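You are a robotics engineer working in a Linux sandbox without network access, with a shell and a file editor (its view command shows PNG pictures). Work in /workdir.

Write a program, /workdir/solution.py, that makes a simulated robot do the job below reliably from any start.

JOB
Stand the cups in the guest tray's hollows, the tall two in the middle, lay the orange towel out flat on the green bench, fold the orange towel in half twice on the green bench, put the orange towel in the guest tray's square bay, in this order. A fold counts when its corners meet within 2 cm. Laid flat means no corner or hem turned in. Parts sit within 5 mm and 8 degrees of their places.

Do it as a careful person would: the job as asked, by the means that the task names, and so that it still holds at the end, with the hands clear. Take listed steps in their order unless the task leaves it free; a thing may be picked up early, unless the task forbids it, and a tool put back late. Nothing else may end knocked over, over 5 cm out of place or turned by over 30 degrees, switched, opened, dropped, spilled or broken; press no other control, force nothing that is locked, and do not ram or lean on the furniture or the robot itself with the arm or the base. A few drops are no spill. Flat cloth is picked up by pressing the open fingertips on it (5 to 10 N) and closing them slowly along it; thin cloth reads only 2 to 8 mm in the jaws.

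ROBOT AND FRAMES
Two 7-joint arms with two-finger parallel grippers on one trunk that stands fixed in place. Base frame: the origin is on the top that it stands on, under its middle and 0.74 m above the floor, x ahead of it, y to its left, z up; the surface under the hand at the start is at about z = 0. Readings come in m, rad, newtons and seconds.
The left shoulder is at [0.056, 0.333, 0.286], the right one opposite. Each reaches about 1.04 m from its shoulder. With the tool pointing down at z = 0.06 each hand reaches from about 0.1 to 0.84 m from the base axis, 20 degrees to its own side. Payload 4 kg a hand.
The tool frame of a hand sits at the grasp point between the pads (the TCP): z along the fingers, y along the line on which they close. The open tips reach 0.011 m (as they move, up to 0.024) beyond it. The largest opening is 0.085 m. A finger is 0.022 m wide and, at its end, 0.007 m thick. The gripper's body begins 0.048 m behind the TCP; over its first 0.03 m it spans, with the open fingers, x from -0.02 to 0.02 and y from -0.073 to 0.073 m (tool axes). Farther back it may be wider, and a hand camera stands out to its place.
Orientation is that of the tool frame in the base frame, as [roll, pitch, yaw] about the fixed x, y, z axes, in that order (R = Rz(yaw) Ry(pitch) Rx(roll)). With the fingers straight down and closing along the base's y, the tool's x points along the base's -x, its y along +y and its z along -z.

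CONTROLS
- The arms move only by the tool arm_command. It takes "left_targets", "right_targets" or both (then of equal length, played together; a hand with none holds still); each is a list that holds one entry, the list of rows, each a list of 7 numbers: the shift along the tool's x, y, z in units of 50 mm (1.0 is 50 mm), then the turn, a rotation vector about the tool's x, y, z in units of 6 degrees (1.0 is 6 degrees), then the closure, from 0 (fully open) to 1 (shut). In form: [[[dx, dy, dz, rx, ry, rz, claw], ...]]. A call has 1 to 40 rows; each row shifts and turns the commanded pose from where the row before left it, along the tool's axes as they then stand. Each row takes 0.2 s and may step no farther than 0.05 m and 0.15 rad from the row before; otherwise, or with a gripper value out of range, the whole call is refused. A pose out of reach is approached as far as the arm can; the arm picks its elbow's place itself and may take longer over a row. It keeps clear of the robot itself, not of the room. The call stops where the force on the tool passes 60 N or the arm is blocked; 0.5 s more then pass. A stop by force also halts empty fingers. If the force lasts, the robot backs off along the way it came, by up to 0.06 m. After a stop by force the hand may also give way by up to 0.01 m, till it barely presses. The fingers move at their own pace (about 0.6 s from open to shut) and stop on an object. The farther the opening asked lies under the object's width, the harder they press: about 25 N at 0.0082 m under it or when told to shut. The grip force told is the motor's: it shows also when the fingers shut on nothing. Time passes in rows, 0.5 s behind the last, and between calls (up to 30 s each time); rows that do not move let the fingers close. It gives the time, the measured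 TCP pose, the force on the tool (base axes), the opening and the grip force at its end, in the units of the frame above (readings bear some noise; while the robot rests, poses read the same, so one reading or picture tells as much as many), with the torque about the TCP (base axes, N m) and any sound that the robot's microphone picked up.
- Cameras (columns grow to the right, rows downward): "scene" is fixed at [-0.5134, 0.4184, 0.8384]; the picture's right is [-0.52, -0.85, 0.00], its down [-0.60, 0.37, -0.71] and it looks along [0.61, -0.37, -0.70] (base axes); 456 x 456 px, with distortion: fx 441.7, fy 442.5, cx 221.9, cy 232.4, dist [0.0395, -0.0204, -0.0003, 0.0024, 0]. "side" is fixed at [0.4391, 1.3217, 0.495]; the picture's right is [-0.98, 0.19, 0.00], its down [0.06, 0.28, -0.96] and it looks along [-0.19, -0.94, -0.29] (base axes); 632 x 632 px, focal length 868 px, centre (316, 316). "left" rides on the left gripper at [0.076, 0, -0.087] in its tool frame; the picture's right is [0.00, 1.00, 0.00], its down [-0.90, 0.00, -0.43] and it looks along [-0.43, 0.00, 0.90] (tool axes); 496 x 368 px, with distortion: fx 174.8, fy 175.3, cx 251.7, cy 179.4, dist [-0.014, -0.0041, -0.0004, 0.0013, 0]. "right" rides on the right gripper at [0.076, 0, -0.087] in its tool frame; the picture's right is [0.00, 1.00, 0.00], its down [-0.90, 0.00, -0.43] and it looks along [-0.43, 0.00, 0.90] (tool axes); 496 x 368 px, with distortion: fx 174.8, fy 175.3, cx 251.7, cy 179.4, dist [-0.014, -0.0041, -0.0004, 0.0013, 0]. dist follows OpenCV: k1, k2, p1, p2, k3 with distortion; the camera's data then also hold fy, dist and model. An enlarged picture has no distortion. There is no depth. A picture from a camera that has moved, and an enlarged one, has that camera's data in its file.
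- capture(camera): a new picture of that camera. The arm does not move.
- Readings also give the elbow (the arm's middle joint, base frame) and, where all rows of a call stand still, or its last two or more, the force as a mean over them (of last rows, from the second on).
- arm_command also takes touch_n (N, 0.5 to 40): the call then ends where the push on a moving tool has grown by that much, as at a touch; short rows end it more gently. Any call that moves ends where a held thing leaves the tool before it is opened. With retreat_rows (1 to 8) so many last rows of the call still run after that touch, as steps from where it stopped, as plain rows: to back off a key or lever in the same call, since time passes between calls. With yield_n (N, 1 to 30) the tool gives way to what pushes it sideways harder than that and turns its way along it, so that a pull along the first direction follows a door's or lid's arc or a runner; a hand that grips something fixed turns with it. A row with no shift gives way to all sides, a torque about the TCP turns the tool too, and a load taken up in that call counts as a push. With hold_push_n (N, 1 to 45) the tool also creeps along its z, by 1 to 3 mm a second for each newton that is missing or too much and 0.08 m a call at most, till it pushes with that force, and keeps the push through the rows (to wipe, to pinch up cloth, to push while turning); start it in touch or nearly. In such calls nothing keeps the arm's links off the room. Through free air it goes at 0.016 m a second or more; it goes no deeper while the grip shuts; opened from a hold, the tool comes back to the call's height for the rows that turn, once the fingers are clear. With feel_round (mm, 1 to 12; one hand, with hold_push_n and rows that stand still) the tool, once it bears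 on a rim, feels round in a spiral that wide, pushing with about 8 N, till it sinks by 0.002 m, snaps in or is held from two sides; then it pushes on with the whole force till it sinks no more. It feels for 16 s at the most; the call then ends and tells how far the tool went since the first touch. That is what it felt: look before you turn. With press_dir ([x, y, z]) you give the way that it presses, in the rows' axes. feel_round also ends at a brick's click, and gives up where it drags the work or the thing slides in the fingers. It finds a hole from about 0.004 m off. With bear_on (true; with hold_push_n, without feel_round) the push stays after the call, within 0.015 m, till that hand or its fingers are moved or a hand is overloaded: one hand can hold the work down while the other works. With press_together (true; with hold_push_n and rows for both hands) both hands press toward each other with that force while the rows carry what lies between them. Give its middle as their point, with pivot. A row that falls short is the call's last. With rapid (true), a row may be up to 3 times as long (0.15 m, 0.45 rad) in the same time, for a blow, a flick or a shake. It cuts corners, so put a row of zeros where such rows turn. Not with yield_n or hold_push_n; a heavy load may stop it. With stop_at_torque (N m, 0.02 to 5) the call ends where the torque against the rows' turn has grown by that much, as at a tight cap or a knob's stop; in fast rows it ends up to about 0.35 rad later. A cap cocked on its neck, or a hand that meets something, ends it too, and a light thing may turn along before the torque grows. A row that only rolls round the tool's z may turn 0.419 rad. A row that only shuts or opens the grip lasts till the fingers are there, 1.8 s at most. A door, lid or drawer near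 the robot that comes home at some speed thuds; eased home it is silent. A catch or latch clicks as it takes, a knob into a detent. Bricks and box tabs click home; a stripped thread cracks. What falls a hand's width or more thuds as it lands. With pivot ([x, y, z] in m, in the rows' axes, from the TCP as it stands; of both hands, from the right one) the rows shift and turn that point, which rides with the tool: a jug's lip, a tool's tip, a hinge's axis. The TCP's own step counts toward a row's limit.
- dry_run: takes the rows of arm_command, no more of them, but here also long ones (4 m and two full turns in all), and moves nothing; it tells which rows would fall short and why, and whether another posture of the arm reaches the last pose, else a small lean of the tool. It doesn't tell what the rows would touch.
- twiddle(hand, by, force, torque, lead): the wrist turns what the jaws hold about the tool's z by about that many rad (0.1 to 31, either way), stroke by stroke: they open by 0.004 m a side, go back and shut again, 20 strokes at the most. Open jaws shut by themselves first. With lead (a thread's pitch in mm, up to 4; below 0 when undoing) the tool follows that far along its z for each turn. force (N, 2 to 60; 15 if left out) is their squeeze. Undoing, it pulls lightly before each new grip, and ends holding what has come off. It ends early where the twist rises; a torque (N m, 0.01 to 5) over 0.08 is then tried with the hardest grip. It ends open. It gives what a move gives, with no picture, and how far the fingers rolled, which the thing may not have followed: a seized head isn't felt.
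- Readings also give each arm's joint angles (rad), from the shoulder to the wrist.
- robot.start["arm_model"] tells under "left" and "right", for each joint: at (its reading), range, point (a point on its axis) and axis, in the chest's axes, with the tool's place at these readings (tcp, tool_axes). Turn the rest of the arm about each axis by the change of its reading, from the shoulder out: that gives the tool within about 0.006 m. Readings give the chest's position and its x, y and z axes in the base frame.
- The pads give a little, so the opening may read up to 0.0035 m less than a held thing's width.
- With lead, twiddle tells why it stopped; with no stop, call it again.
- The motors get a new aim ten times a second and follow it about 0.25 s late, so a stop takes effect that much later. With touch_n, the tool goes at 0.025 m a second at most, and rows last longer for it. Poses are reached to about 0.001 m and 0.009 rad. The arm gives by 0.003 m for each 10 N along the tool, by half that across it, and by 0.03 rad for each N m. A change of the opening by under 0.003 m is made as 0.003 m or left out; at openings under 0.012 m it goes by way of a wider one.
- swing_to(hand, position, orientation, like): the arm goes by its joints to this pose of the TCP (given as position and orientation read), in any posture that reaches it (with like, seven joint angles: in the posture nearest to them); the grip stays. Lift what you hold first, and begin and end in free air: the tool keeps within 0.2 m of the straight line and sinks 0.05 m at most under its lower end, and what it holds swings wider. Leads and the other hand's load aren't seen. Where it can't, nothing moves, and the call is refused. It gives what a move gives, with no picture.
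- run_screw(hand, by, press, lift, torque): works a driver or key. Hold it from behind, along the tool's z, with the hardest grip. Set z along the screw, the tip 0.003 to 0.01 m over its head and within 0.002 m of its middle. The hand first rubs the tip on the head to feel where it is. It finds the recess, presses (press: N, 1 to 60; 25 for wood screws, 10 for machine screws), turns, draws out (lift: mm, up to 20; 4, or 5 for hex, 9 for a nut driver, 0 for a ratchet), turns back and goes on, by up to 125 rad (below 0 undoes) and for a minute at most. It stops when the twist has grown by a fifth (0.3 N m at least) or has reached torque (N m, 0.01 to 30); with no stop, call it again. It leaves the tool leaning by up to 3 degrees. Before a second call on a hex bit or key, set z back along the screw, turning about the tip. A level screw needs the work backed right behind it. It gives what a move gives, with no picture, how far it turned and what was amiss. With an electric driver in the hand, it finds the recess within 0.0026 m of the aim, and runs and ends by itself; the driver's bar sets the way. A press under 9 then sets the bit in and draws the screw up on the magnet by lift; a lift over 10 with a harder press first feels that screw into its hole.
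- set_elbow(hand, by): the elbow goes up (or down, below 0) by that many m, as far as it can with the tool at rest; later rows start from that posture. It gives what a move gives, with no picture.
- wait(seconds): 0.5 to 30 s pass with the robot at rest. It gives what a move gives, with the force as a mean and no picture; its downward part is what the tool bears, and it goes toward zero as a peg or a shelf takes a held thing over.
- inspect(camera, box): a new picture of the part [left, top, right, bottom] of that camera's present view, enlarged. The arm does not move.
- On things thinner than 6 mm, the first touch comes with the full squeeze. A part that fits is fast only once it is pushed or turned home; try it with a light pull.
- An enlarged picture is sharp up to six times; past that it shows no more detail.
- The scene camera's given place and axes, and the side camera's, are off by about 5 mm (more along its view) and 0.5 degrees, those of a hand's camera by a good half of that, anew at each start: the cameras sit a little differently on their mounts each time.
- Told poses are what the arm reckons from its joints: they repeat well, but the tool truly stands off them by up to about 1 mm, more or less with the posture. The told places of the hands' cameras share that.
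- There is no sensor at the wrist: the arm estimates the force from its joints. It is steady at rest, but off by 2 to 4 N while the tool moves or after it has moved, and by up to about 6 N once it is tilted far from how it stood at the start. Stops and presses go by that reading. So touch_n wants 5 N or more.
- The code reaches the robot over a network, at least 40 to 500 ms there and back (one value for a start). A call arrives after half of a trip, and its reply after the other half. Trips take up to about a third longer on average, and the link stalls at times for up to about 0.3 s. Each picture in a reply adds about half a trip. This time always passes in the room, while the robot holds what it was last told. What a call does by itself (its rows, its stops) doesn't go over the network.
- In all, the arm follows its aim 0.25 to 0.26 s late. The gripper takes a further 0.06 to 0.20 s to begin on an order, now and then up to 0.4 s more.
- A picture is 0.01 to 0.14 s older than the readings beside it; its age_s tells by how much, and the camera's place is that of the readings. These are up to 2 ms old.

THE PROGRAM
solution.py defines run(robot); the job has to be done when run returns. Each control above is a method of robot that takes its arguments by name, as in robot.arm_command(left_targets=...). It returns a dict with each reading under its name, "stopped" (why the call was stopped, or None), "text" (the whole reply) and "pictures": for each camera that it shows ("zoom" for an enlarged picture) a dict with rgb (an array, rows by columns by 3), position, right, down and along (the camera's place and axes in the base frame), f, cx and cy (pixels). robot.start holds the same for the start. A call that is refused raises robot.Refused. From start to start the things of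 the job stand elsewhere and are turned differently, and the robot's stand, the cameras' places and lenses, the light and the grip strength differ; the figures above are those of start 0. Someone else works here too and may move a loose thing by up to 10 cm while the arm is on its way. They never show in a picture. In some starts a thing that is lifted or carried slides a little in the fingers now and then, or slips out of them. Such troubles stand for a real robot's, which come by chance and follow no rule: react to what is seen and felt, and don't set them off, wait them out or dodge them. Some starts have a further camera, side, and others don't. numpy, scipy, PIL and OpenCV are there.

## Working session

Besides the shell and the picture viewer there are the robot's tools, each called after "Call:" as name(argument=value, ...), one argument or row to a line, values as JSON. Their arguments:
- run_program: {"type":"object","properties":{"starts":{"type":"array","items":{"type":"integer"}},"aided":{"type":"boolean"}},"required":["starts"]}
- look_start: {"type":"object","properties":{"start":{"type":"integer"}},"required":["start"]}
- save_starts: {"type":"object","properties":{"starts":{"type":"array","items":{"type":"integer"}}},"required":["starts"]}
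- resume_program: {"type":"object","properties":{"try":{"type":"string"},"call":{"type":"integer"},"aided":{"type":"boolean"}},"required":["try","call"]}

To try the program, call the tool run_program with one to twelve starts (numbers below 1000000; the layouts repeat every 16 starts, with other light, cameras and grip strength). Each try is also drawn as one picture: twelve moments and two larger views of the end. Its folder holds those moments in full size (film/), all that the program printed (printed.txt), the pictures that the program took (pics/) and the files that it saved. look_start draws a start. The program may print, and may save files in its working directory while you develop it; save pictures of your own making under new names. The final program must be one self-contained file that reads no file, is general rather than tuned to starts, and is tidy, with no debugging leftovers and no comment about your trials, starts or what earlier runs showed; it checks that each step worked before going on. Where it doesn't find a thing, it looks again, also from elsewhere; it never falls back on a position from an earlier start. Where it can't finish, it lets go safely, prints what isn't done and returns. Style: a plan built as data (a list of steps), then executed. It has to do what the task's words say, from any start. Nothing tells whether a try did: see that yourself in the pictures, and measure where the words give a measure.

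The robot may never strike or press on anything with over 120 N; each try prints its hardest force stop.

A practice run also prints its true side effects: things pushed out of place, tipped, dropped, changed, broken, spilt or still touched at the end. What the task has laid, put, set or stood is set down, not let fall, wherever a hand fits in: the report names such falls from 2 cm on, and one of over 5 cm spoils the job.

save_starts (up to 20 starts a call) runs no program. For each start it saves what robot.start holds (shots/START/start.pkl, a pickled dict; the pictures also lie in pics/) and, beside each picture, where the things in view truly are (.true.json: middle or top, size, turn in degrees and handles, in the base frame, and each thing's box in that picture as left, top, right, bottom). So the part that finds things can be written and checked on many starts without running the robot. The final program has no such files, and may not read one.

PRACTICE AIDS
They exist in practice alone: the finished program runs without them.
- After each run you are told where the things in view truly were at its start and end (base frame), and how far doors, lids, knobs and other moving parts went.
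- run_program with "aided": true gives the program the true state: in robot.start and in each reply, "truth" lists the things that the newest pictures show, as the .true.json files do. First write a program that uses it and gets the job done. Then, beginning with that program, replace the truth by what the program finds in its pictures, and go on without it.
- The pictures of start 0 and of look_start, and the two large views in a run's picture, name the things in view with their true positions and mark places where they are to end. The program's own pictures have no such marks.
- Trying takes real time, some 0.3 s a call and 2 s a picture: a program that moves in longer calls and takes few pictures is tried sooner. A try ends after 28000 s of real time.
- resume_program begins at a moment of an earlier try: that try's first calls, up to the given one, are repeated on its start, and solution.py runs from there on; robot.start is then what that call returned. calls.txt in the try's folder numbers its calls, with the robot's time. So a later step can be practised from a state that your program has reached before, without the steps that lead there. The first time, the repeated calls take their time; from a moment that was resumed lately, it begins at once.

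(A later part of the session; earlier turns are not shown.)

Call:
run_program(
  starts=[224,227,228,229,230,231,232,233,234,235,237,238],
  aided=true,
)

```text
start 224: the program ran to its end; ended at 319 s after 119 calls; force stops 0; side effects: none; picture: runs/070_start224/film.png
truly, at the start (base frame, m): low tasting cup middle [0.213, 0.237, 0.014], turned -147.0 degrees; tall aroma cup middle [0.025, 0.18, 0.025], turned -79.0 degrees; tall aroma cup middle [0.1, 0.132, 0.025], turned 3.0 degrees; low tasting cup middle [0.183, 0.085, 0.014], turned -44.0 degrees; orange towel middle [0.408, -0.195, 0.019], its own corners [[0.423, -0.109, 0.002], [0.378, -0.175, 0.001], [0.329, -0.248, 0.001], [0.531, -0.185, 0.01]], 24% lying open; green bench top [0.345, -0.195, 0.0], turned -90.0 degrees; guest tray's square bay top [0.452, 0.23, 0.006], turned -90.0 degrees; guest tray middle [0.42, 0.23, 0.009], turned -90.0 degrees; red tape gun middle [0.254, 0.552, 0.029], turned 5.0 degrees
truly, at the end (base frame, m): low tasting cup middle [0.213, 0.237, 0.014], turned -147.0 degrees; tall aroma cup middle [0.025, 0.18, 0.025], turned -79.0 degrees; tall aroma cup middle [0.1, 0.132, 0.025], turned 3.0 degrees; low tasting cup middle [0.183, 0.085, 0.014], turned -44.0 degrees; orange towel middle [0.454, 0.229, 0.01], its own corners [[0.522, 0.176, 0.015], [0.52, 0.169, 0.007], [0.524, 0.169, 0.011], [0.513, 0.157, 0.015]], 26% lying open; green bench top [0.345, -0.195, 0.0], turned -90.0 degrees; guest tray's square bay top [0.452, 0.23, 0.006], turned -90.0 degrees; guest tray middle [0.42, 0.23, 0.009], turned -90.0 degrees; folded teal t-shirt middle [0.33, -0.61, 0.031], turned -89.0 degrees; folded teal t-shirt middle [0.34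, -0.606, 0.01], turned -91.0 degrees; teal t-shirt middle [0.629, -0.624, 0.032], its own corners (two of the hem, then the upper outer ends) [[0.611, -0.685, 0.007], [0.605, -0.625, 0.006], [0.609, -0.542, 0.006], [0.662, -0.693, 0.006]], the middle of its top edge [0.649, -0.57, 0.011], 22% lying open; bamboo basket middle [0.62, -0.63, 0.03], turned -90.0 degrees
truly, parts that move: brown carton right wall turns from 90 (shut) to 0 (open) degrees: 2 at the start, 2 to 2 on the way, 2 at the end; brown carton back wall turns from 90 (shut) to 0 (open) degrees: 178 at the start, 178 to 178 on the way, 178 at the end
done

start 227: the program ran to its end; ended at 236 s after 94 calls; force stops 0; side effects: none; picture: runs/070_start227/film.png
truly, at the start (base frame, m): low tasting cup middle [0.157, 0.306, 0.014], turned 104.0 degrees; tall aroma cup middle [0.23, 0.165, 0.025], turned 24.0 degrees; tall aroma cup middle [0.235, 0.059, 0.025], turned -28.0 degrees; low tasting cup middle [0.072, 0.091, 0.014], turned -93.0 degrees; orange towel middle [0.428, -0.257, 0.017], its own corners [[0.43, -0.169, 0.003], [0.401, -0.239, 0.001], [0.343, -0.33, 0.004], [0.536, -0.221, 0.013]], 25% lying open; green bench top [0.345, -0.195, 0.0], turned -90.0 degrees; guest tray's square bay top [0.452, 0.23, 0.006], turned -90.0 degrees; guest tray middle [0.42, 0.23, 0.009], turned -90.0 degrees; red tape gun middle [0.254, 0.552, 0.029], turned 5.0 degrees
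truly, at the end (base frame, m): low tasting cup middle [0.157, 0.306, 0.014], turned 104.0 degrees; tall aroma cup middle [0.23, 0.165, 0.025], turned 24.0 degrees; tall aroma cup middle [0.235, 0.06, 0.025], turned -25.0 degrees; low tasting cup middle [0.072, 0.091, 0.014], turned -93.0 degrees; orange towel middle [0.46, 0.235, 0.01], its own corners [[0.54, 0.191, 0.015], [0.532, 0.183, 0.007], [0.535, 0.18, 0.008], [0.533, 0.179, 0.011]], 27% lying open; green bench top [0.345, -0.195, 0.0], turned -90.0 degrees; guest tray's square bay top [0.452, 0.23, 0.006], turned -90.0 degrees; guest tray middle [0.42, 0.23, 0.009], turned -90.0 degrees; folded teal t-shirt middle [0.33, -0.61, 0.031], turned -89.0 degrees; folded teal t-shirt middle [0.34, -0.606, 0.01], turned -91.0 degrees; teal t-shirt middle [0.629, -0.624, 0.032], its own corners (two of the hem, then the upper outer ends) [[0.611, -0.685, 0.007], [0.605, -0.625, 0.006], [0.609, -0.542, 0.006], [0.662, -0.693, 0.006]], the middle of its top edge [0.649, -0.57, 0.011], 22% lying open; bamboo basket middle [0.62, -0.63, 0.03], turned -90.0 degrees
truly, parts that move: brown carton right top flap turns from 90 (shut) to 0 (open) degrees: -0 at the start, -0 to -0 on the way, -0 at the end; brown carton back top flap turns from 90 (shut) to 0 (open) degrees: 0 at the start, 0 to 0 on the way, 0 at the end; brown carton right wall turns from 90 (shut) to 0 (open) degrees: 2 at the start, 2 to 2 on the way, 2 at the end; brown carton back wall turns from 90 (shut) to 0 (open) degrees: 178 at the start, 178 to 178 on the way, 178 at the end; brown carton right bottom flap turns from 90 (shut) to 0 (open) degrees: -0 at the start, -0 to -0 on the way, -0 at the end
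done

start 228: the program ran to its end; ended at 282 s after 122 calls; force stops 0; side effects: none; picture: runs/070_start228/film.png
truly, at the start (base frame, m): low tasting cup middle [0.155, 0.342, 0.014], turned 88.0 degrees; tall aroma cup middle [0.181, 0.006, 0.025], turned 109.0 degrees; tall aroma cup middle [0.198, 0.269, 0.025], turned -162.0 degrees; low tasting cup middle [0.084, 0.056, 0.014], turned 172.0 degrees; orange towel middle [0.407, -0.25, 0.018], its own corners [[0.402, -0.143, 0.001], [0.374, -0.229, 0.001], [0.336, -0.345, 0.019], [0.503, -0.209, 0.019]], 24% lying open; green bench top [0.345, -0.195, 0.0], turned -90.0 degrees; guest tray's square bay top [0.452, 0.23, 0.006], turned -90.0 degrees; guest tray middle [0.42, 0.23, 0.009], turned -90.0 degrees; red tape gun middle [0.253, 0.552, 0.029], turned 5.0 degrees
truly, at the end (base frame, m): low tasting cup middle [0.155, 0.342, 0.014], turned 88.0 degrees; tall aroma cup middle [0.181, 0.006, 0.025], turned 109.0 degrees; tall aroma cup middle [0.198, 0.269, 0.025], turned -162.0 degrees; low tasting cup middle [0.084, 0.056, 0.014], turned 172.0 degrees; orange towel middle [0.454, 0.227, 0.01], its own corners [[0.522, 0.17, 0.019], [0.519, 0.164, 0.007], [0.521, 0.163, 0.008], [0.514, 0.156, 0.01]], 27% lying open; green bench top [0.345, -0.195, 0.0], turned -90.0 degrees; guest tray's square bay top [0.452, 0.23, 0.006], turned -90.0 degrees; guest tray middle [0.42, 0.23, 0.009], turned -90.0 degrees; folded teal t-shirt middle [0.33, -0.61, 0.031], turned -89.0 degrees; folded teal t-shirt middle [0.34, -0.606, 0.01], turned -91.0 degrees; teal t-shirt middle [0.629, -0.624, 0.032], its own corners (two of the hem, then the upper outer ends) [[0.611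, -0.685, 0.007], [0.606, -0.625, 0.006], [0.609, -0.542, 0.006], [0.662, -0.693, 0.006]], the middle of its top edge [0.649, -0.57, 0.011], 22% lying open; bamboo basket middle [0.62, -0.63, 0.03], turned -90.0 degrees
truly, parts that move: brown carton right top flap turns from 90 (shut) to 0 (open) degrees: -0 at the start, -0 to -0 on the way, -0 at the end; brown carton back top flap turns from 90 (shut) to 0 (open) degrees: 0 at the start, 0 to 0 on the way, 0 at the end; brown carton right wall turns from 90 (shut) to 0 (open) degrees: 2 at the start, 2 to 2 on the way, 2 at the end; brown carton back wall turns from 90 (shut) to 0 (open) degrees: 178 at the start, 178 to 178 on the way, 178 at the end; brown carton right bottom flap turns from 90 (shut) to 0 (open) degrees: -0 at the start, -0 to -0 on the way, -0 at the end
done

start 229: the program ran to its end; ended at 344 s after 130 calls; force stops 0; side effects: none; picture: runs/070_start229/film.png
truly, at the start (base frame, m): low tasting cup middle [0.167, 0.231, 0.014], turned -67.0 degrees; tall aroma cup middle [0.241, 0.295, 0.025], turned -156.0 degrees; tall aroma cup middle [0.087, 0.063, 0.025], turned 104.0 degrees; low tasting cup middle [0.18, 0.015, 0.014], turned -177.0 degrees; orange towel middle [0.436, -0.2, 0.017], its own corners [[0.408, -0.12, 0.002], [0.405, -0.193, 0.001], [0.377, -0.263, 0.002], [0.547, -0.146, 0.017]], 24% lying open; green bench top [0.345, -0.195, 0.0], turned -90.0 degrees; guest tray's square bay top [0.452, 0.23, 0.006], turned -90.0 degrees; guest tray middle [0.42, 0.23, 0.009], turned -90.0 degrees
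truly, at the end (base frame, m): low tasting cup middle [0.167, 0.231, 0.014], turned -67.0 degrees; tall aroma cup middle [0.241, 0.295, 0.025], turned -156.0 degrees; tall aroma cup middle [0.087, 0.063, 0.025], turned 104.0 degrees; low tasting cup middle [0.18, 0.015, 0.014], turned -177.0 degrees; orange towel middle [0.451, 0.237, 0.011], its own corners [[0.512, 0.174, 0.02], [0.518, 0.177, 0.007], [0.52, 0.182, 0.008], [0.51, 0.162, 0.015]], 26% lying open; green bench top [0.345, -0.195, 0.0], turned -90.0 degrees; guest tray's square bay top [0.452, 0.23, 0.006], turned -90.0 degrees; guest tray middle [0.42, 0.23, 0.009], turned -90.0 degrees; folded teal t-shirt middle [0.33, -0.61, 0.031], turned -89.0 degrees; folded teal t-shirt middle [0.34, -0.606, 0.01], turned -91.0 degrees; teal t-shirt middle [0.629, -0.624, 0.032], its own corners (two of the hem, then the upper outer ends) [[0.611, -0.685, 0.007], [0.605, -0.625, 0.006], [0.609, -0.542, 0.006], [0.662, -0.693, 0.006]], the middle of its top edge [0.649, -0.57, 0.011], 22% lying open; bamboo basket middle [0.62, -0.63, 0.03], turned -90.0 degrees
truly, parts that move: brown carton right top flap turns from 90 (shut) to 0 (open) degrees: -0 at the start, -0 to -0 on the way, -0 at the end; brown carton back top flap turns from 90 (shut) to 0 (open) degrees: 0 at the start, 0 to 0 on the way, 0 at the end; brown carton right wall turns from 90 (shut) to 0 (open) degrees: 2 at the start, 2 to 2 on the way, 2 at the end; brown carton back wall turns from 90 (shut) to 0 (open) degrees: 178 at the start, 178 to 178 on the way, 178 at the end; brown carton right bottom flap turns from 90 (shut) to 0 (open) degrees: -0 at the start, -0 to -0 on the way, -0 at the end; brown carton back bottom flap turns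 from 90 (shut) to 0 (open) degrees: 0 at the start, 0 to 0 on the way, 0 at the end
done

start 230: the program ran to its end; ended at 286 s after 109 calls; force stops 0; side effects: none; picture: runs/070_start230/film.png
truly, at the start (base frame, m): low tasting cup middle [0.107, -0.014, 0.014], turned 161.0 degrees; tall aroma cup middle [0.185, 0.227, 0.025], turned 178.0 degrees; tall aroma cup middle [0.198, 0.13, 0.025], turned 159.0 degrees; low tasting cup middle [0.073, 0.232, 0.014], turned -43.0 degrees; orange towel middle [0.369, -0.172, 0.018], its own corners [[0.338, -0.09, 0.007], [0.342, -0.167, 0.001], [0.315, -0.268, 0.002], [0.453, -0.103, 0.011]], 24% lying open; green bench top [0.295, -0.195, 0.0], turned -90.0 degrees; guest tray's square bay top [0.402, 0.23, 0.006], turned -90.0 degrees; guest tray middle [0.37, 0.23, 0.009], turned -90.0 degrees; red tape gun middle [0.203, 0.552, 0.029], turned 5.0 degrees
truly, at the end (base frame, m): low tasting cup middle [0.107, -0.014, 0.014], turned 161.0 degrees; tall aroma cup middle [0.185, 0.227, 0.025], turned 178.0 degrees; tall aroma cup middle [0.198, 0.13, 0.025], turned 159.0 degrees; low tasting cup middle [0.073, 0.232, 0.014], turned -43.0 degrees; orange towel middle [0.401, 0.234, 0.01], its own corners [[0.468, 0.169, 0.014], [0.466, 0.176, 0.007], [0.47, 0.176, 0.008], [0.468, 0.168, 0.012]], 26% lying open; green bench top [0.295, -0.195, 0.0], turned -90.0 degrees; guest tray's square bay top [0.402, 0.23, 0.006], turned -90.0 degrees; guest tray middle [0.37, 0.23, 0.009], turned -90.0 degrees; folded teal t-shirt middle [0.28, -0.61, 0.031], turned -89.0 degrees; folded teal t-shirt middle [0.29, -0.606, 0.01], turned -91.0 degrees; teal t-shirt middle [0.579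, -0.624, 0.032], its own corners (two of the hem, then the upper outer ends) [[0.561, -0.685, 0.007], [0.556, -0.625, 0.006], [0.559, -0.542, 0.006], [0.612, -0.693, 0.006]], the middle of its top edge [0.599, -0.57, 0.011], 22% lying open; bamboo basket middle [0.57, -0.63, 0.03], turned -90.0 degrees
truly, parts that move: brown carton right top flap turns from 90 (shut) to 0 (open) degrees: -0 at the start, -0 to -0 on the way, -0 at the end; brown carton back top flap turns from 90 (shut) to 0 (open) degrees: 0 at the start, 0 to 0 on the way, 0 at the end; brown carton right wall turns from 90 (shut) to 0 (open) degrees: 2 at the start, 2 to 2 on the way, 2 at the end; brown carton back wall turns from 90 (shut) to 0 (open) degrees: 178 at the start, 178 to 178 on the way, 178 at the end
done

start 231: the program ran to its end; ended at 249 s after 93 calls; force stops 0; side effects: none; picture: runs/070_start231/film.png
truly, at the start (base frame, m): low tasting cup middle [0.118, 0.148, 0.014], turned 64.0 degrees; tall aroma cup middle [0.139, 0.065, 0.025], turned -74.0 degrees; tall aroma cup middle [0.193, 0.358, 0.025], turned 88.0 degrees; low tasting cup middle [0.233, 0.195, 0.014], turned 130.0 degrees; orange towel middle [0.408, -0.29, 0.015], its own corners [[0.433, -0.204, 0.003], [0.386, -0.269, 0.001], [0.307, -0.343, 0.002], [0.514, -0.266, 0.001]], 25% lying open; green bench top [0.345, -0.195, 0.0], turned -90.0 degrees; guest tray's square bay top [0.452, 0.23, 0.006], turned -90.0 degrees; guest tray middle [0.42, 0.23, 0.009], turned -90.0 degrees; red tape gun middle [0.254, 0.552, 0.029], turned 5.0 degrees; leaflet middle [0.604, 0.775, 0.133], turned -90.0 degrees
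truly, at the end (base frame, m): low tasting cup middle [0.118, 0.148, 0.014], turned 64.0 degrees; tall aroma cup middle [0.139, 0.065, 0.025], turned -74.0 degrees; tall aroma cup middle [0.193, 0.358, 0.025], turned 88.0 degrees; low tasting cup middle [0.233, 0.195, 0.014], turned 130.0 degrees; orange towel middle [0.45, 0.233, 0.01], its own corners [[0.515, 0.173, 0.013], [0.516, 0.175, 0.007], [0.52, 0.173, 0.008], [0.516, 0.168, 0.01]], 26% lying open; green bench top [0.345, -0.195, 0.0], turned -90.0 degrees; guest tray's square bay top [0.452, 0.23, 0.006], turned -90.0 degrees; guest tray middle [0.42, 0.23, 0.009], turned -90.0 degrees; folded teal t-shirt middle [0.33, -0.61, 0.031], turned -89.0 degrees; folded teal t-shirt middle [0.34, -0.606, 0.01], turned -91.0 degrees; teal t-shirt middle [0.629, -0.624, 0.032], its own corners (two of the hem, then the upper outer ends) [[0.611, -0.685, 0.007], [0.605, -0.625, 0.006], [0.609, -0.542, 0.006], [0.662, -0.693, 0.006]], the middle of its top edge [0.649, -0.57, 0.011], 22% lying open; bamboo basket middle [0.62, -0.63, 0.03], turned -90.0 degrees
truly, parts that move: brown carton back top flap turns from 90 (shut) to 0 (open) degrees: 0 at the start, 0 to 0 on the way, 0 at the end; brown carton back wall turns from 90 (shut) to 0 (open) degrees: 178 at the start, 178 to 178 on the way, 178 at the end
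done

start 232: the program ran to its end; ended at 274 s after 106 calls; force stops 0; side effects: none; picture: runs/070_start232/film.png
truly, at the start (base frame, m): low tasting cup middle [0.143, 0.087, 0.014], turned -16.0 degrees; tall aroma cup middle [0.12, 0.219, 0.025], turned -80.0 degrees; tall aroma cup middle [0.179, -0.005, 0.025], turned 155.0 degrees; low tasting cup middle [0.161, 0.307, 0.014], turned 129.0 degrees; orange towel middle [0.356, -0.185, 0.018], its own corners [[0.305, -0.062, 0.001], [0.328, -0.16, 0.001], [0.296, -0.224, 0.001], [0.478, -0.173, 0.006]], 25% lying open; green bench top [0.345, -0.195, 0.0], turned -90.0 degrees; guest tray's square bay top [0.452, 0.23, 0.006], turned -90.0 degrees; guest tray middle [0.42, 0.23, 0.009], turned -90.0 degrees; red tape gun middle [0.254, 0.552, 0.029], turned 5.0 degrees
truly, at the end (base frame, m): low tasting cup middle [0.143, 0.087, 0.014], turned -16.0 degrees; tall aroma cup middle [0.12, 0.219, 0.025], turned -80.0 degrees; tall aroma cup middle [0.179, -0.005, 0.025], turned 155.0 degrees; low tasting cup middle [0.161, 0.307, 0.014], turned 129.0 degrees; orange towel middle [0.453, 0.227, 0.01], its own corners [[0.527, 0.18, 0.015], [0.522, 0.169, 0.007], [0.527, 0.166, 0.008], [0.521, 0.162, 0.018]], 27% lying open; green bench top [0.345, -0.195, 0.0], turned -90.0 degrees; guest tray's square bay top [0.452, 0.23, 0.006], turned -90.0 degrees; guest tray middle [0.42, 0.23, 0.009], turned -90.0 degrees; folded teal t-shirt middle [0.33, -0.61, 0.031], turned -89.0 degrees; folded teal t-shirt middle [0.34, -0.606, 0.01], turned -91.0 degrees; teal t-shirt middle [0.629, -0.624, 0.032], its own corners (two of the hem, then the upper outer ends) [[0.611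, -0.685, 0.007], [0.605, -0.625, 0.006], [0.609, -0.542, 0.006], [0.662, -0.693, 0.006]], the middle of its top edge [0.649, -0.57, 0.011], 22% lying open; bamboo basket middle [0.62, -0.63, 0.03], turned -90.0 degrees
truly, parts that move: brown carton right top flap turns from 90 (shut) to 0 (open) degrees: -0 at the start, -0 to -0 on the way, -0 at the end; brown carton back top flap turns from 90 (shut) to 0 (open) degrees: 0 at the start, 0 to 0 on the way, 0 at the end; brown carton right wall turns from 90 (shut) to 0 (open) degrees: 2 at the start, 2 to 2 on the way, 2 at the end; brown carton back wall turns from 90 (shut) to 0 (open) degrees: 178 at the start, 178 to 178 on the way, 178 at the end; brown carton right bottom flap turns from 90 (shut) to 0 (open) degrees: -0 at the start, -0 to -0 on the way, -0 at the end; brown carton back bottom flap turns from 90 (shut) to 0 (open) degrees: 0 at the start, 0 to 0 on the way, 0 at the end
done

start 233: the program ran to its end; ended at 279 s after 107 calls; force stops 0; side effects: none; picture: runs/070_start233/film.png
truly, at the start (base frame, m): low tasting cup middle [0.191, 0.261, 0.014], turned -74.0 degrees; tall aroma cup middle [-0.001, 0.462, 0.025], turned 96.0 degrees; tall aroma cup middle [0.106, 0.231, 0.025], turned -10.0 degrees; low tasting cup middle [0.167, 0.39, 0.014], turned 50.0 degrees; orange towel middle [0.414, -0.021, 0.017], its own corners [[0.418, 0.065, 0.002], [0.388, -0.004, 0.001], [0.333, -0.101, 0.004], [0.522, 0.005, 0.018]], 23% lying open; green bench top [0.295, -0.045, 0.0], turned -90.0 degrees; guest tray's square bay top [0.402, 0.38, 0.006], turned -90.0 degrees; guest tray middle [0.37, 0.38, 0.009], turned -90.0 degrees; red tape gun middle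 [0.203, 0.702, 0.029], turned 5.0 degrees; leaflet middle [0.553, 0.925, 0.133], turned -90.0 degrees
truly, at the end (base frame, m): low tasting cup middle [0.191, 0.261, 0.014], turned -74.0 degrees; tall aroma cup middle [-0.001, 0.462, 0.025], turned 96.0 degrees; tall aroma cup middle [0.106, 0.231, 0.025], turned -10.0 degrees; low tasting cup middle [0.167, 0.39, 0.014], turned 50.0 degrees; orange towel middle [0.408, 0.385, 0.01], its own corners [[0.483, 0.332, 0.015], [0.477, 0.331, 0.007], [0.479, 0.331, 0.008], [0.483, 0.328, 0.011]], 26% lying open; green bench top [0.295, -0.045, 0.0], turned -90.0 degrees; guest tray's square bay top [0.402, 0.38, 0.006], turned -90.0 degrees; folded teal t-shirt middle [0.28, -0.46, 0.031], turned -89.0 degrees; guest tray middle [0.37, 0.38, 0.009], turned -90.0 degrees; folded teal t-shirt middle [0.29, -0.456, 0.01], turned -91.0 degrees; teal t-shirt middle [0.579, -0.474, 0.032], its own corners (two of the hem, then the upper outer ends) [[0.561, -0.535, 0.007], [0.555, -0.475, 0.006], [0.559, -0.392, 0.006], [0.612, -0.543, 0.006]], the middle of its top edge [0.599, -0.42, 0.011], 22% lying open; bamboo basket middle [0.57, -0.48, 0.03], turned -90.0 degrees
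done

start 234: the program ran to its end; ended at 245 s after 93 calls; force stops 0; side effects: none; picture: runs/070_start234/film.png
truly, at the start (base frame, m): low tasting cup middle [0.239, 0.305, 0.014], turned 94.0 degrees; tall aroma cup middle [0.233, 0.245, 0.025], turned -179.0 degrees; tall aroma cup middle [0.215, 0.121, 0.025], turned -152.0 degrees; low tasting cup middle [0.048, 0.151, 0.014], turned 37.0 degrees; orange towel middle [0.375, -0.149, 0.015], its own corners [[0.401, -0.065, 0.002], [0.353, -0.127, 0.001], [0.272, -0.215, 0.001], [0.481, -0.138, 0.002]], 24% lying open; green bench top [0.345, -0.195, 0.0], turned -90.0 degrees; guest tray's square bay top [0.452, 0.23, 0.006], turned -90.0 degrees; guest tray middle [0.42, 0.23, 0.009], turned -90.0 degrees; red tape gun middle [0.253, 0.552, 0.029], turned 5.0 degrees; leaflet middle [0.603, 0.775, 0.133], turned -90.0 degrees
truly, at the end (base frame, m): low tasting cup middle [0.239, 0.305, 0.014], turned 94.0 degrees; tall aroma cup middle [0.233, 0.245, 0.025], turned -179.0 degrees; tall aroma cup middle [0.215, 0.121, 0.025], turned -152.0 degrees; low tasting cup middle [0.048, 0.151, 0.014], turned 37.0 degrees; orange towel middle [0.452, 0.234, 0.01], its own corners [[0.518, 0.172, 0.016], [0.519, 0.177, 0.007], [0.522, 0.175, 0.009], [0.52, 0.169, 0.011]], 27% lying open; green bench top [0.345, -0.195, 0.0], turned -90.0 degrees; guest tray's square bay top [0.452, 0.23, 0.006], turned -90.0 degrees; guest tray middle [0.42, 0.23, 0.009], turned -90.0 degrees; folded teal t-shirt middle [0.33, -0.61, 0.031], turned -89.0 degrees; folded teal t-shirt middle [0.34, -0.606, 0.01], turned -91.0 degrees; teal t-shirt middle [0.629, -0.624, 0.032], its own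 corners (two of the hem, then the upper outer ends) [[0.611, -0.685, 0.007], [0.606, -0.625, 0.006], [0.609, -0.542, 0.006], [0.662, -0.693, 0.006]], the middle of its top edge [0.649, -0.57, 0.011], 22% lying open; bamboo basket middle [0.62, -0.63, 0.03], turned -90.0 degrees
truly, parts that move: brown carton back top flap turns from 90 (shut) to 0 (open) degrees: 0 at the start, 0 to 0 on the way, 0 at the end; brown carton back wall turns from 90 (shut) to 0 (open) degrees: 178 at the start, 178 to 178 on the way, 178 at the end; brown carton back bottom flap turns from 90 (shut) to 0 (open) degrees: 0 at the start, 0 to 0 on the way, 0 at the end
done

start 235: the program ran to its end; ended at 278 s after 104 calls; force stops 0; side effects: none; picture: runs/070_start235/film.png
truly, at the start (base frame, m): low tasting cup middle [0.223, 0.268, 0.014], turned 44.0 degrees; tall aroma cup middle [0.183, 0.14, 0.025], turned 34.0 degrees; tall aroma cup middle [0.124, 0.246, 0.025], turned -144.0 degrees; low tasting cup middle [0.176, 0.352, 0.014], turned 161.0 degrees; orange towel middle [0.395, -0.206, 0.016], its own corners [[0.389, -0.121, 0.002], [0.363, -0.194, 0.001], [0.32, -0.302, 0.004], [0.495, -0.159, 0.002]], 25% lying open; green bench top [0.345, -0.145, 0.0], turned -90.0 degrees; guest tray's square bay top [0.452, 0.28, 0.006], turned -90.0 degrees; red tape gun middle [0.254, 0.602, 0.029], turned 5.0 degrees; guest tray middle [0.42, 0.28, 0.009], turned -90.0 degrees; leaflet middle [0.604, 0.825, 0.133], turned -90.0 degrees; brown carton right top flap middle [0.332, 0.82, 0.004], turned to -0.0 degrees (shut 90.0, open 0.0)
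truly, at the end (base frame, m): low tasting cup middle [0.223, 0.268, 0.014], turned 44.0 degrees; tall aroma cup middle [0.183, 0.14, 0.025], turned 34.0 degrees; tall aroma cup middle [0.124, 0.246, 0.025], turned -144.0 degrees; low tasting cup middle [0.176, 0.352, 0.014], turned 161.0 degrees; orange towel middle [0.452, 0.285, 0.01], its own corners [[0.517, 0.221, 0.016], [0.519, 0.228, 0.007], [0.522, 0.23, 0.007], [0.516, 0.216, 0.012]], 26% lying open; green bench top [0.345, -0.145, 0.0], turned -90.0 degrees; guest tray's square bay top [0.452, 0.28, 0.006], turned -90.0 degrees; folded teal t-shirt middle [0.33, -0.56, 0.031], turned -89.0 degrees; guest tray middle [0.42, 0.28, 0.009], turned -90.0 degrees; folded teal t-shirt middle [0.34, -0.556, 0.01], turned -91.0 degrees; teal t-shirt middle [0.629, -0.574, 0.032], its own corners (two of the hem, then the upper outer ends) [[0.611, -0.635, 0.007], [0.605, -0.575, 0.006], [0.609, -0.492, 0.006], [0.662, -0.643, 0.006]], the middle of its top edge [0.649, -0.52, 0.011], 22% lying open; bamboo basket middle [0.62, -0.58, 0.03], turned -90.0 degrees
truly, parts that move: brown carton right top flap turns from 90 (shut) to 0 (open) degrees: -0 at the start, -0 to -0 on the way, -0 at the end
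done

start 237: the program ran to its end; ended at 257 s after 104 calls; force stops 0; side effects: none; picture: runs/070_start237/film.png
truly, at the start (base frame, m): low tasting cup middle [0.24, 0.276, 0.014], turned 13.0 degrees; tall aroma cup middle [0.108, 0.136, 0.025], turned 127.0 degrees; tall aroma cup middle [0.174, 0.03, 0.025], turned 34.0 degrees; low tasting cup middle [0.16, 0.224, 0.014], turned 24.0 degrees; orange towel middle [0.418, -0.179, 0.018], its own corners [[0.454, -0.099, 0.002], [0.402, -0.154, 0.001], [0.318, -0.194, 0.003], [0.532, -0.206, 0.01]], 22% lying open; green bench top [0.345, -0.195, 0.0], turned -90.0 degrees; guest tray's square bay top [0.452, 0.23, 0.006], turned -90.0 degrees; guest tray middle [0.42, 0.23, 0.009], turned -90.0 degrees; red tape gun middle [0.254, 0.552, 0.029], turned 5.0 degrees
truly, at the end (base frame, m): low tasting cup middle [0.24, 0.276, 0.014], turned 13.0 degrees; tall aroma cup middle [0.108, 0.136, 0.025], turned 127.0 degrees; tall aroma cup middle [0.174, 0.03, 0.025], turned 34.0 degrees; low tasting cup middle [0.16, 0.224, 0.014], turned 24.0 degrees; orange towel middle [0.455, 0.227, 0.01], its own corners [[0.529, 0.179, 0.015], [0.524, 0.168, 0.007], [0.525, 0.167, 0.008], [0.524, 0.165, 0.009]], 26% lying open; green bench top [0.345, -0.195, 0.0], turned -90.0 degrees; guest tray's square bay top [0.452, 0.23, 0.006], turned -90.0 degrees; guest tray middle [0.42, 0.23, 0.009], turned -90.0 degrees; folded teal t-shirt middle [0.33, -0.61, 0.031], turned -89.0 degrees; folded teal t-shirt middle [0.34, -0.606, 0.01], turned -91.0 degrees; teal t-shirt middle [0.629, -0.624, 0.032], its own corners (two of the hem, then the upper outer ends) [[0.611, -0.685, 0.007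], [0.605, -0.625, 0.006], [0.609, -0.542, 0.006], [0.662, -0.693, 0.006]], the middle of its top edge [0.649, -0.57, 0.011], 22% lying open; bamboo basket middle [0.62, -0.63, 0.03], turned -90.0 degrees
done

start 238: the program ran to its end; ended at 235 s after 92 calls; force stops 0; side effects: none; picture: runs/070_start238/film.png
truly, at the start (base frame, m): low tasting cup middle [0.164, 0.329, 0.014], turned 55.0 degrees; tall aroma cup middle [0.222, 0.184, 0.025], turned 141.0 degrees; tall aroma cup middle [0.168, 0.004, 0.025], turned -2.0 degrees; low tasting cup middle [0.08, 0.18, 0.014], turned -170.0 degrees; orange towel middle [0.441, -0.165, 0.018], its own corners [[0.443, -0.073, 0.003], [0.412, -0.139, 0.001], [0.368, -0.224, 0.004], [0.56, -0.156, 0.016]], 24% lying open; green bench top [0.345, -0.195, 0.0], turned -90.0 degrees; guest tray's square bay top [0.452, 0.23, 0.006], turned -90.0 degrees; guest tray middle [0.42, 0.23, 0.009], turned -90.0 degrees; red tape gun middle [0.253, 0.552, 0.029], turned 5.0 degrees; leaflet middle [0.603, 0.775, 0.133], turned -90.0 degrees
truly, at the end (base frame, m): low tasting cup middle [0.164, 0.329, 0.014], turned 55.0 degrees; tall aroma cup middle [0.222, 0.184, 0.025], turned 141.0 degrees; tall aroma cup middle [0.168, 0.004, 0.025], turned -2.0 degrees; low tasting cup middle [0.08, 0.18, 0.014], turned -170.0 degrees; orange towel middle [0.452, 0.234, 0.01], its own corners [[0.517, 0.171, 0.016], [0.518, 0.175, 0.007], [0.521, 0.175, 0.009], [0.518, 0.168, 0.008]], 27% lying open; green bench top [0.345, -0.195, 0.0], turned -90.0 degrees; guest tray's square bay top [0.452, 0.23, 0.006], turned -90.0 degrees; guest tray middle [0.42, 0.23, 0.009], turned -90.0 degrees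; folded teal t-shirt middle [0.33, -0.61, 0.031], turned -89.0 degrees; folded teal t-shirt middle [0.34, -0.606, 0.01], turned -91.0 degrees; teal t-shirt middle [0.629, -0.624, 0.032], its own corners (two of the hem, then the upper outer ends) [[0.611, -0.685, 0.007], [0.606, -0.625, 0.006], [0.609, -0.542, 0.006], [0.662, -0.693, 0.006]], the middle of its top edge [0.649, -0.57, 0.011], 22% lying open; bamboo basket middle [0.62, -0.63, 0.03], turned -90.0 degrees
truly, parts that move: brown carton back top flap turns from 90 (shut) to 0 (open) degrees: 0 at the start, 0 to 0 on the way, 0 at the end; brown carton back wall turns from 90 (shut) to 0 (open) degrees: 178 at the start, 178 to 178 on the way, 178 at the end; brown carton back bottom flap turns from 90 (shut) to 0 (open) degrees: 0 at the start, 0 to 0 on the way, 0 at the end
done
```

```bash
cd /workdir; for d in runs/070*; do echo -n "${d##*start} "; grep -E "^GAPS (1|free|2)" $d/log.txt | head -3 | sed 's/, /,/g; s/GAPS//; s/along//; s/across.*z / z/' | tr '\n' ';'; echo; done;  python3 dev/trk.py 070 | grep -E "start|^  (2|bay|fold1) |TROUB|VAR|HELD|BAY" | sed 's/, /,/g; s/  */ /g' | awk '/start/{printf "\n%s\n",$0; next} {printf "%s;",$0}' | cut -c1-420; echo; grep -h ^TIPS runs/070*/log.txt | awk '{for(i=1;i<=NF;i++){if($i=="est")e=$(i+1); if($i=="true")t=$(i+1)}; printf "%s:%s~%s ",$2,e,t}'; python3 dev/vc.py 6 260 '070_*/v*fold2.pkl' '070_*/v*bay.pkl!'
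```

```text
224  1  [58,-216,-215,56]  z[1,1,7,1]; free  [-219,-214,-213,-235]  z[20,1,4,10]; 2  [-233,-217,-217,-239]  z[9,1,3,2];
227  1  [59,-217,-219,52]  z[1,1,3,7]; free  [-217,-220,-222,-221]  z[19,1,2,6]; 2  [-223,-221,-223,-222]  z[12,1,2,7];
228  1  [61,-216,-217,59]  z[1,1,4,9]; free  [-207,-216,-216,-220]  z[32,1,3,4]; 2  [-255,-257,-258,-260]  z[29,1,3,2];
229  1  [60,-217,-215,55]  z[1,1,5,13]; free  [-212,-216,-214,-220]  z[28,1,2,22]; 2  [-241,-223,-220,-246]  z[15,1,2,6];
230  1  [59,-217,-217,56]  z[1,1,5,7]; free  [-218,-218,-218,-223]  z[16,1,2,6]; 2  [-232,-220,-220,-232]  z[7,1,3,4];
231  1  [56,-217,-220,53]  z[1,1,5,2]; free  [-215,-218,-221,-224]  z[17,1,2,5]; 2  [-234,-231,-235,-238]  z[7,1,3,4];
232  1  [60,-217,-221,55]  z[1,1,2,2]; free  [-216,-215,-219,-224]  z[15,1,2,11]; 2  [-220,-215,-220,-225]  z[11,1,2,8];
233  1  [142,-135,-137,137]  z[1,1,4,3]; free  [-136,-135,-137,-145]  z[15,1,2,5]; 2  [-155,-138,-140,-155]  z[7,1,2,1];
234  1  [62,-215,-217,55]  z[1,1,8,4]; free  [-213,-213,-215,-222]  z[16,1,4,6]; 2  [-225,-217,-219,-226]  z[10,1,3,5];
235  1  [110,-166,-165,106]  z[1,1,4,2]; free  [-167,-164,-163,-175]  z[15,1,1,8]; 2  [-183,-169,-167,-185]  z[8,1,1,6];
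237  1  [61,-216,-219,52]  z[1,1,3,12]; free  [-220,-219,-222,-224]  z[17,1,2,3]; 2  [-223,-220,-223,-225]  z[11,1,2,3];
238  1  [58,-217,-217,54]  z[1,1,3,12]; free  [-217,-220,-219,-222]  z[16,1,3,3]; 2  [-228,-221,-221,-228]  z[10,1,3,2];

070_start224
 fold1 [6,1,6] [-4,2,0]; HELD [0.0046]; 2 [483,-217,1] [5,0,2] [-9,-16,8] [-11,-22,1] top 0.019 gap 27/27; VAR comb; 2 [481,-216,1] [6,0,2] [-8,-14,8] [-11,-21,0] top 0.018 gap 27/27; HELD [0.0105]; bay [531,172,7] [4,1,4] [0,8,8] [-7,-12,8] top 0.028 gap 21/21; BAY [5,-4] [5,-4] 7; VAR slide; bay [520,169,7] [4,0,4] [2,7,8] [-7,-12,8] top 0.029 gap 21/21; BAY [1,0] [1,0] 0;
070_start227
 fold1 [4,-2,2] [-3,-7,6]; HELD [0.0029]; 2 [483,-221,1] [3,-2,1] [1,-1,6] [1,-2,11] top 0.019 gap 11/4; HELD [0.0044]; bay [532,183,7] [3,-3,1] [1,-4,4] [8,8,8] top 0.024 gap 14/14; BAY [7,7] [8,5] 12;
070_start228
 fold1 [2,-1,3] [-2,-2,8]; HELD [0.0044]; 2 [479,-257,1] [2,-1,2] [-18,-3,1] [-8,2,28] top 0.029 gap 29/20; VAR comb; 2 [477,-256,1] [3,0,2] [-16,1,2] [-4,-3,17] top 0.021 gap 20/19; HELD [0.0032]; bay [520,165,7] [1,0,1] [-9,-5,2] [3,11,8] top 0.026 gap 21/20; BAY [0,-1] [2,-3] 2; VAR draw 0.011 0.016 0.022 -0.003; bay [519,164,7] [2,-1,1] [-5,-8,3] [3,6,12] top 0.026 gap 18/16; BAY [1,-2] [3,-4] 1;
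070_start229
 fold1 [0,2,4] [2,-5,12]; HELD [0.0048]; 2 [481,-223,1] [2,3,1] [-10,-23,5] [-13,-18,14] top 0.018 gap 29/29; VAR comb; 2 [481,-222,1] [2,2,1] [-10,-24,5] [-12,-18,13] top 0.018 gap 29/29; HELD [0.0037]; bay [518,177,7] [2,5,1] [-8,-14,12] [-5,-1,12] top 0.026 gap 24/21; BAY [-1,7] [-1,6] -1; VAR comb; bay [518,177,7] [2,5,1] [-8,-15,8] [-6,-3,13] top 0.025 gap 23/22; BAY [-1,6] [-1,6] -2;
070_start230
 fold1 [6,0,4] [2,-3,6]; HELD [0.0029]; 2 [460,-220,1] [6,0,2] [2,-12,3] [0,-12,6] top 0.02 gap 14/13; VAR comb; 2 [459,-219,1] [6,0,2] [2,-12,3] [1,-12,6] top 0.019 gap 14/13; HELD [0.004]; bay [466,176,7] [4,0,1] [2,-8,5] [2,-7,7] top 0.023 gap 10/8; BAY [-3,5] [0,3] 2;
070_start231
 fold1 [1,-3,4] [6,-3,1]; HELD [0.0032]; 2 [482,-231,1] [3,-4,2] [0,-7,3] [-3,-3,6] top 0.017 gap 8/7; HELD [0.0041]; bay [516,175,7] [4,-2,1] [0,-7,3] [-1,-2,6] top 0.022 gap 8/7; BAY [-3,6] [-2,2] 2;
070_start232
 fold1 [5,-4,1] [1,-5,1]; HELD [0.0032]; 2 [481,-215,1] [5,-5,1] [-1,-10,7] [-2,-5,10] top 0.018 gap 12/10; HELD [0.0105]; bay [525,166,7] [5,-3,1] [-1,-6,11] [4,14,7] top 0.025 gap 21/21; BAY [3,-4] [4,-5] 6; VAR comb; bay [522,169,7] [5,-3,1] [-1,-7,11] [5,11,8] top 0.025 gap 19/19; BAY [0,-2] [1,-3] 6;
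070_start233
 fold1 [4,-2,3] [1,-5,2]; HELD [0.0028]; 2 [462,-138,1] [3,-2,1] [2,-17,0] [0,-17,6] top 0.022 gap 18/17; VAR comb; 2 [460,-137,1] [3,-2,1] [2,-17,0] [0,-17,6] top 0.021 gap 18/17; HELD [0.0053]; bay [477,331,7] [2,0,1] [6,-3,4] [6,1,8] top 0.022 gap 10/7; BAY [4,7] [6,5] 7;
070_start234
 fold1 [3,-2,7] [3,-7,3]; HELD [0.0027]; 2 [482,-217,1] [3,-2,2] [-1,-9,4] [-4,-8,9] top 0.02 gap 13/9; HELD [0.0039]; bay [519,177,7] [3,-2,2] [1,-8,4] [-1,-5,9] top 0.025 gap 10/8; BAY [-1,6] [0,3] 2;
070_start235
 fold1 [3,1,3] [5,-4,1]; HELD [0.0031]; 2 [482,-169,1] [4,2,0] [-5,-16,5] [-6,-14,7] top 0.019 gap 21/20; VAR comb; 2 [482,-167,1] [4,1,0] [-5,-17,4] [-5,-15,8] top 0.019 gap 21/20; HELD [0.0041]; bay [519,228,7] [3,2,0] [-3,-12,5] [-2,-7,9] top 0.023 gap 16/15; BAY [-2,7] [0,6] 1;
070_start237
 fold1 [1,-3,2] [-2,-9,11]; HELD [0.0032]; 2 [485,-220,1] [1,-3,1] [-1,-5,2] [-1,-3,10] top 0.017 gap 10/5; HELD [0.0032]; bay [524,168,7] [1,-1,1] [0,-3,2] [5,11,8] top 0.029 gap 16/15; BAY [2,-2] [3,-2] 6; VAR draw 0.014 0.016 0.022 -0.003; bay [524,168,7] [1,-1,1] [0,-3,2] [5,11,8] top 0.029 gap 16/15; BAY [2,-2] [3,-2] 5;
070_start238
 fold1 [5,0,2] [-1,-4,11]; HELD [0.0028]; 2 [483,-221,1] [4,0,2] [0,-7,1] [-2,-7,9] top 0.019 gap 12/9; HELD [0.0045]; bay [518,175,7] [3,0,2] [0,-7,1] [-1,-4,9] top 0.023 gap 10/8; BAY [-2,6] [1,5] 2;

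fold2:27~27/27 fold2:27~27/27 bay:22~21/21 bay:21~21/21 fold2:10~11/4 bay:16~14/14 fold2:28~29/20 fold2:16~20/19 bay:22~21/20 bay:19~18/16 fold2:26~29/29 fold2:26~29/29 bay:23~24/21 bay:24~23/22 fold2:4~14/13 fold2:2~14/13 bay:8~10/8 fold2:9~8/7 bay:9~8/7 fold2:13~12/10 bay:21~21/21 bay:19~19/19 fold2:6~18/17 fold2:6~18/17 bay:9~10/7 fold2:10~13/9 bay:10~10/8 fold2:21~21/20 fold2:21~21/20 bay:16~16/15 fold2:10~10/5 bay:16~16/15 bay:17~16/15 fold2:10~12/9 bay:10~10/8 
```

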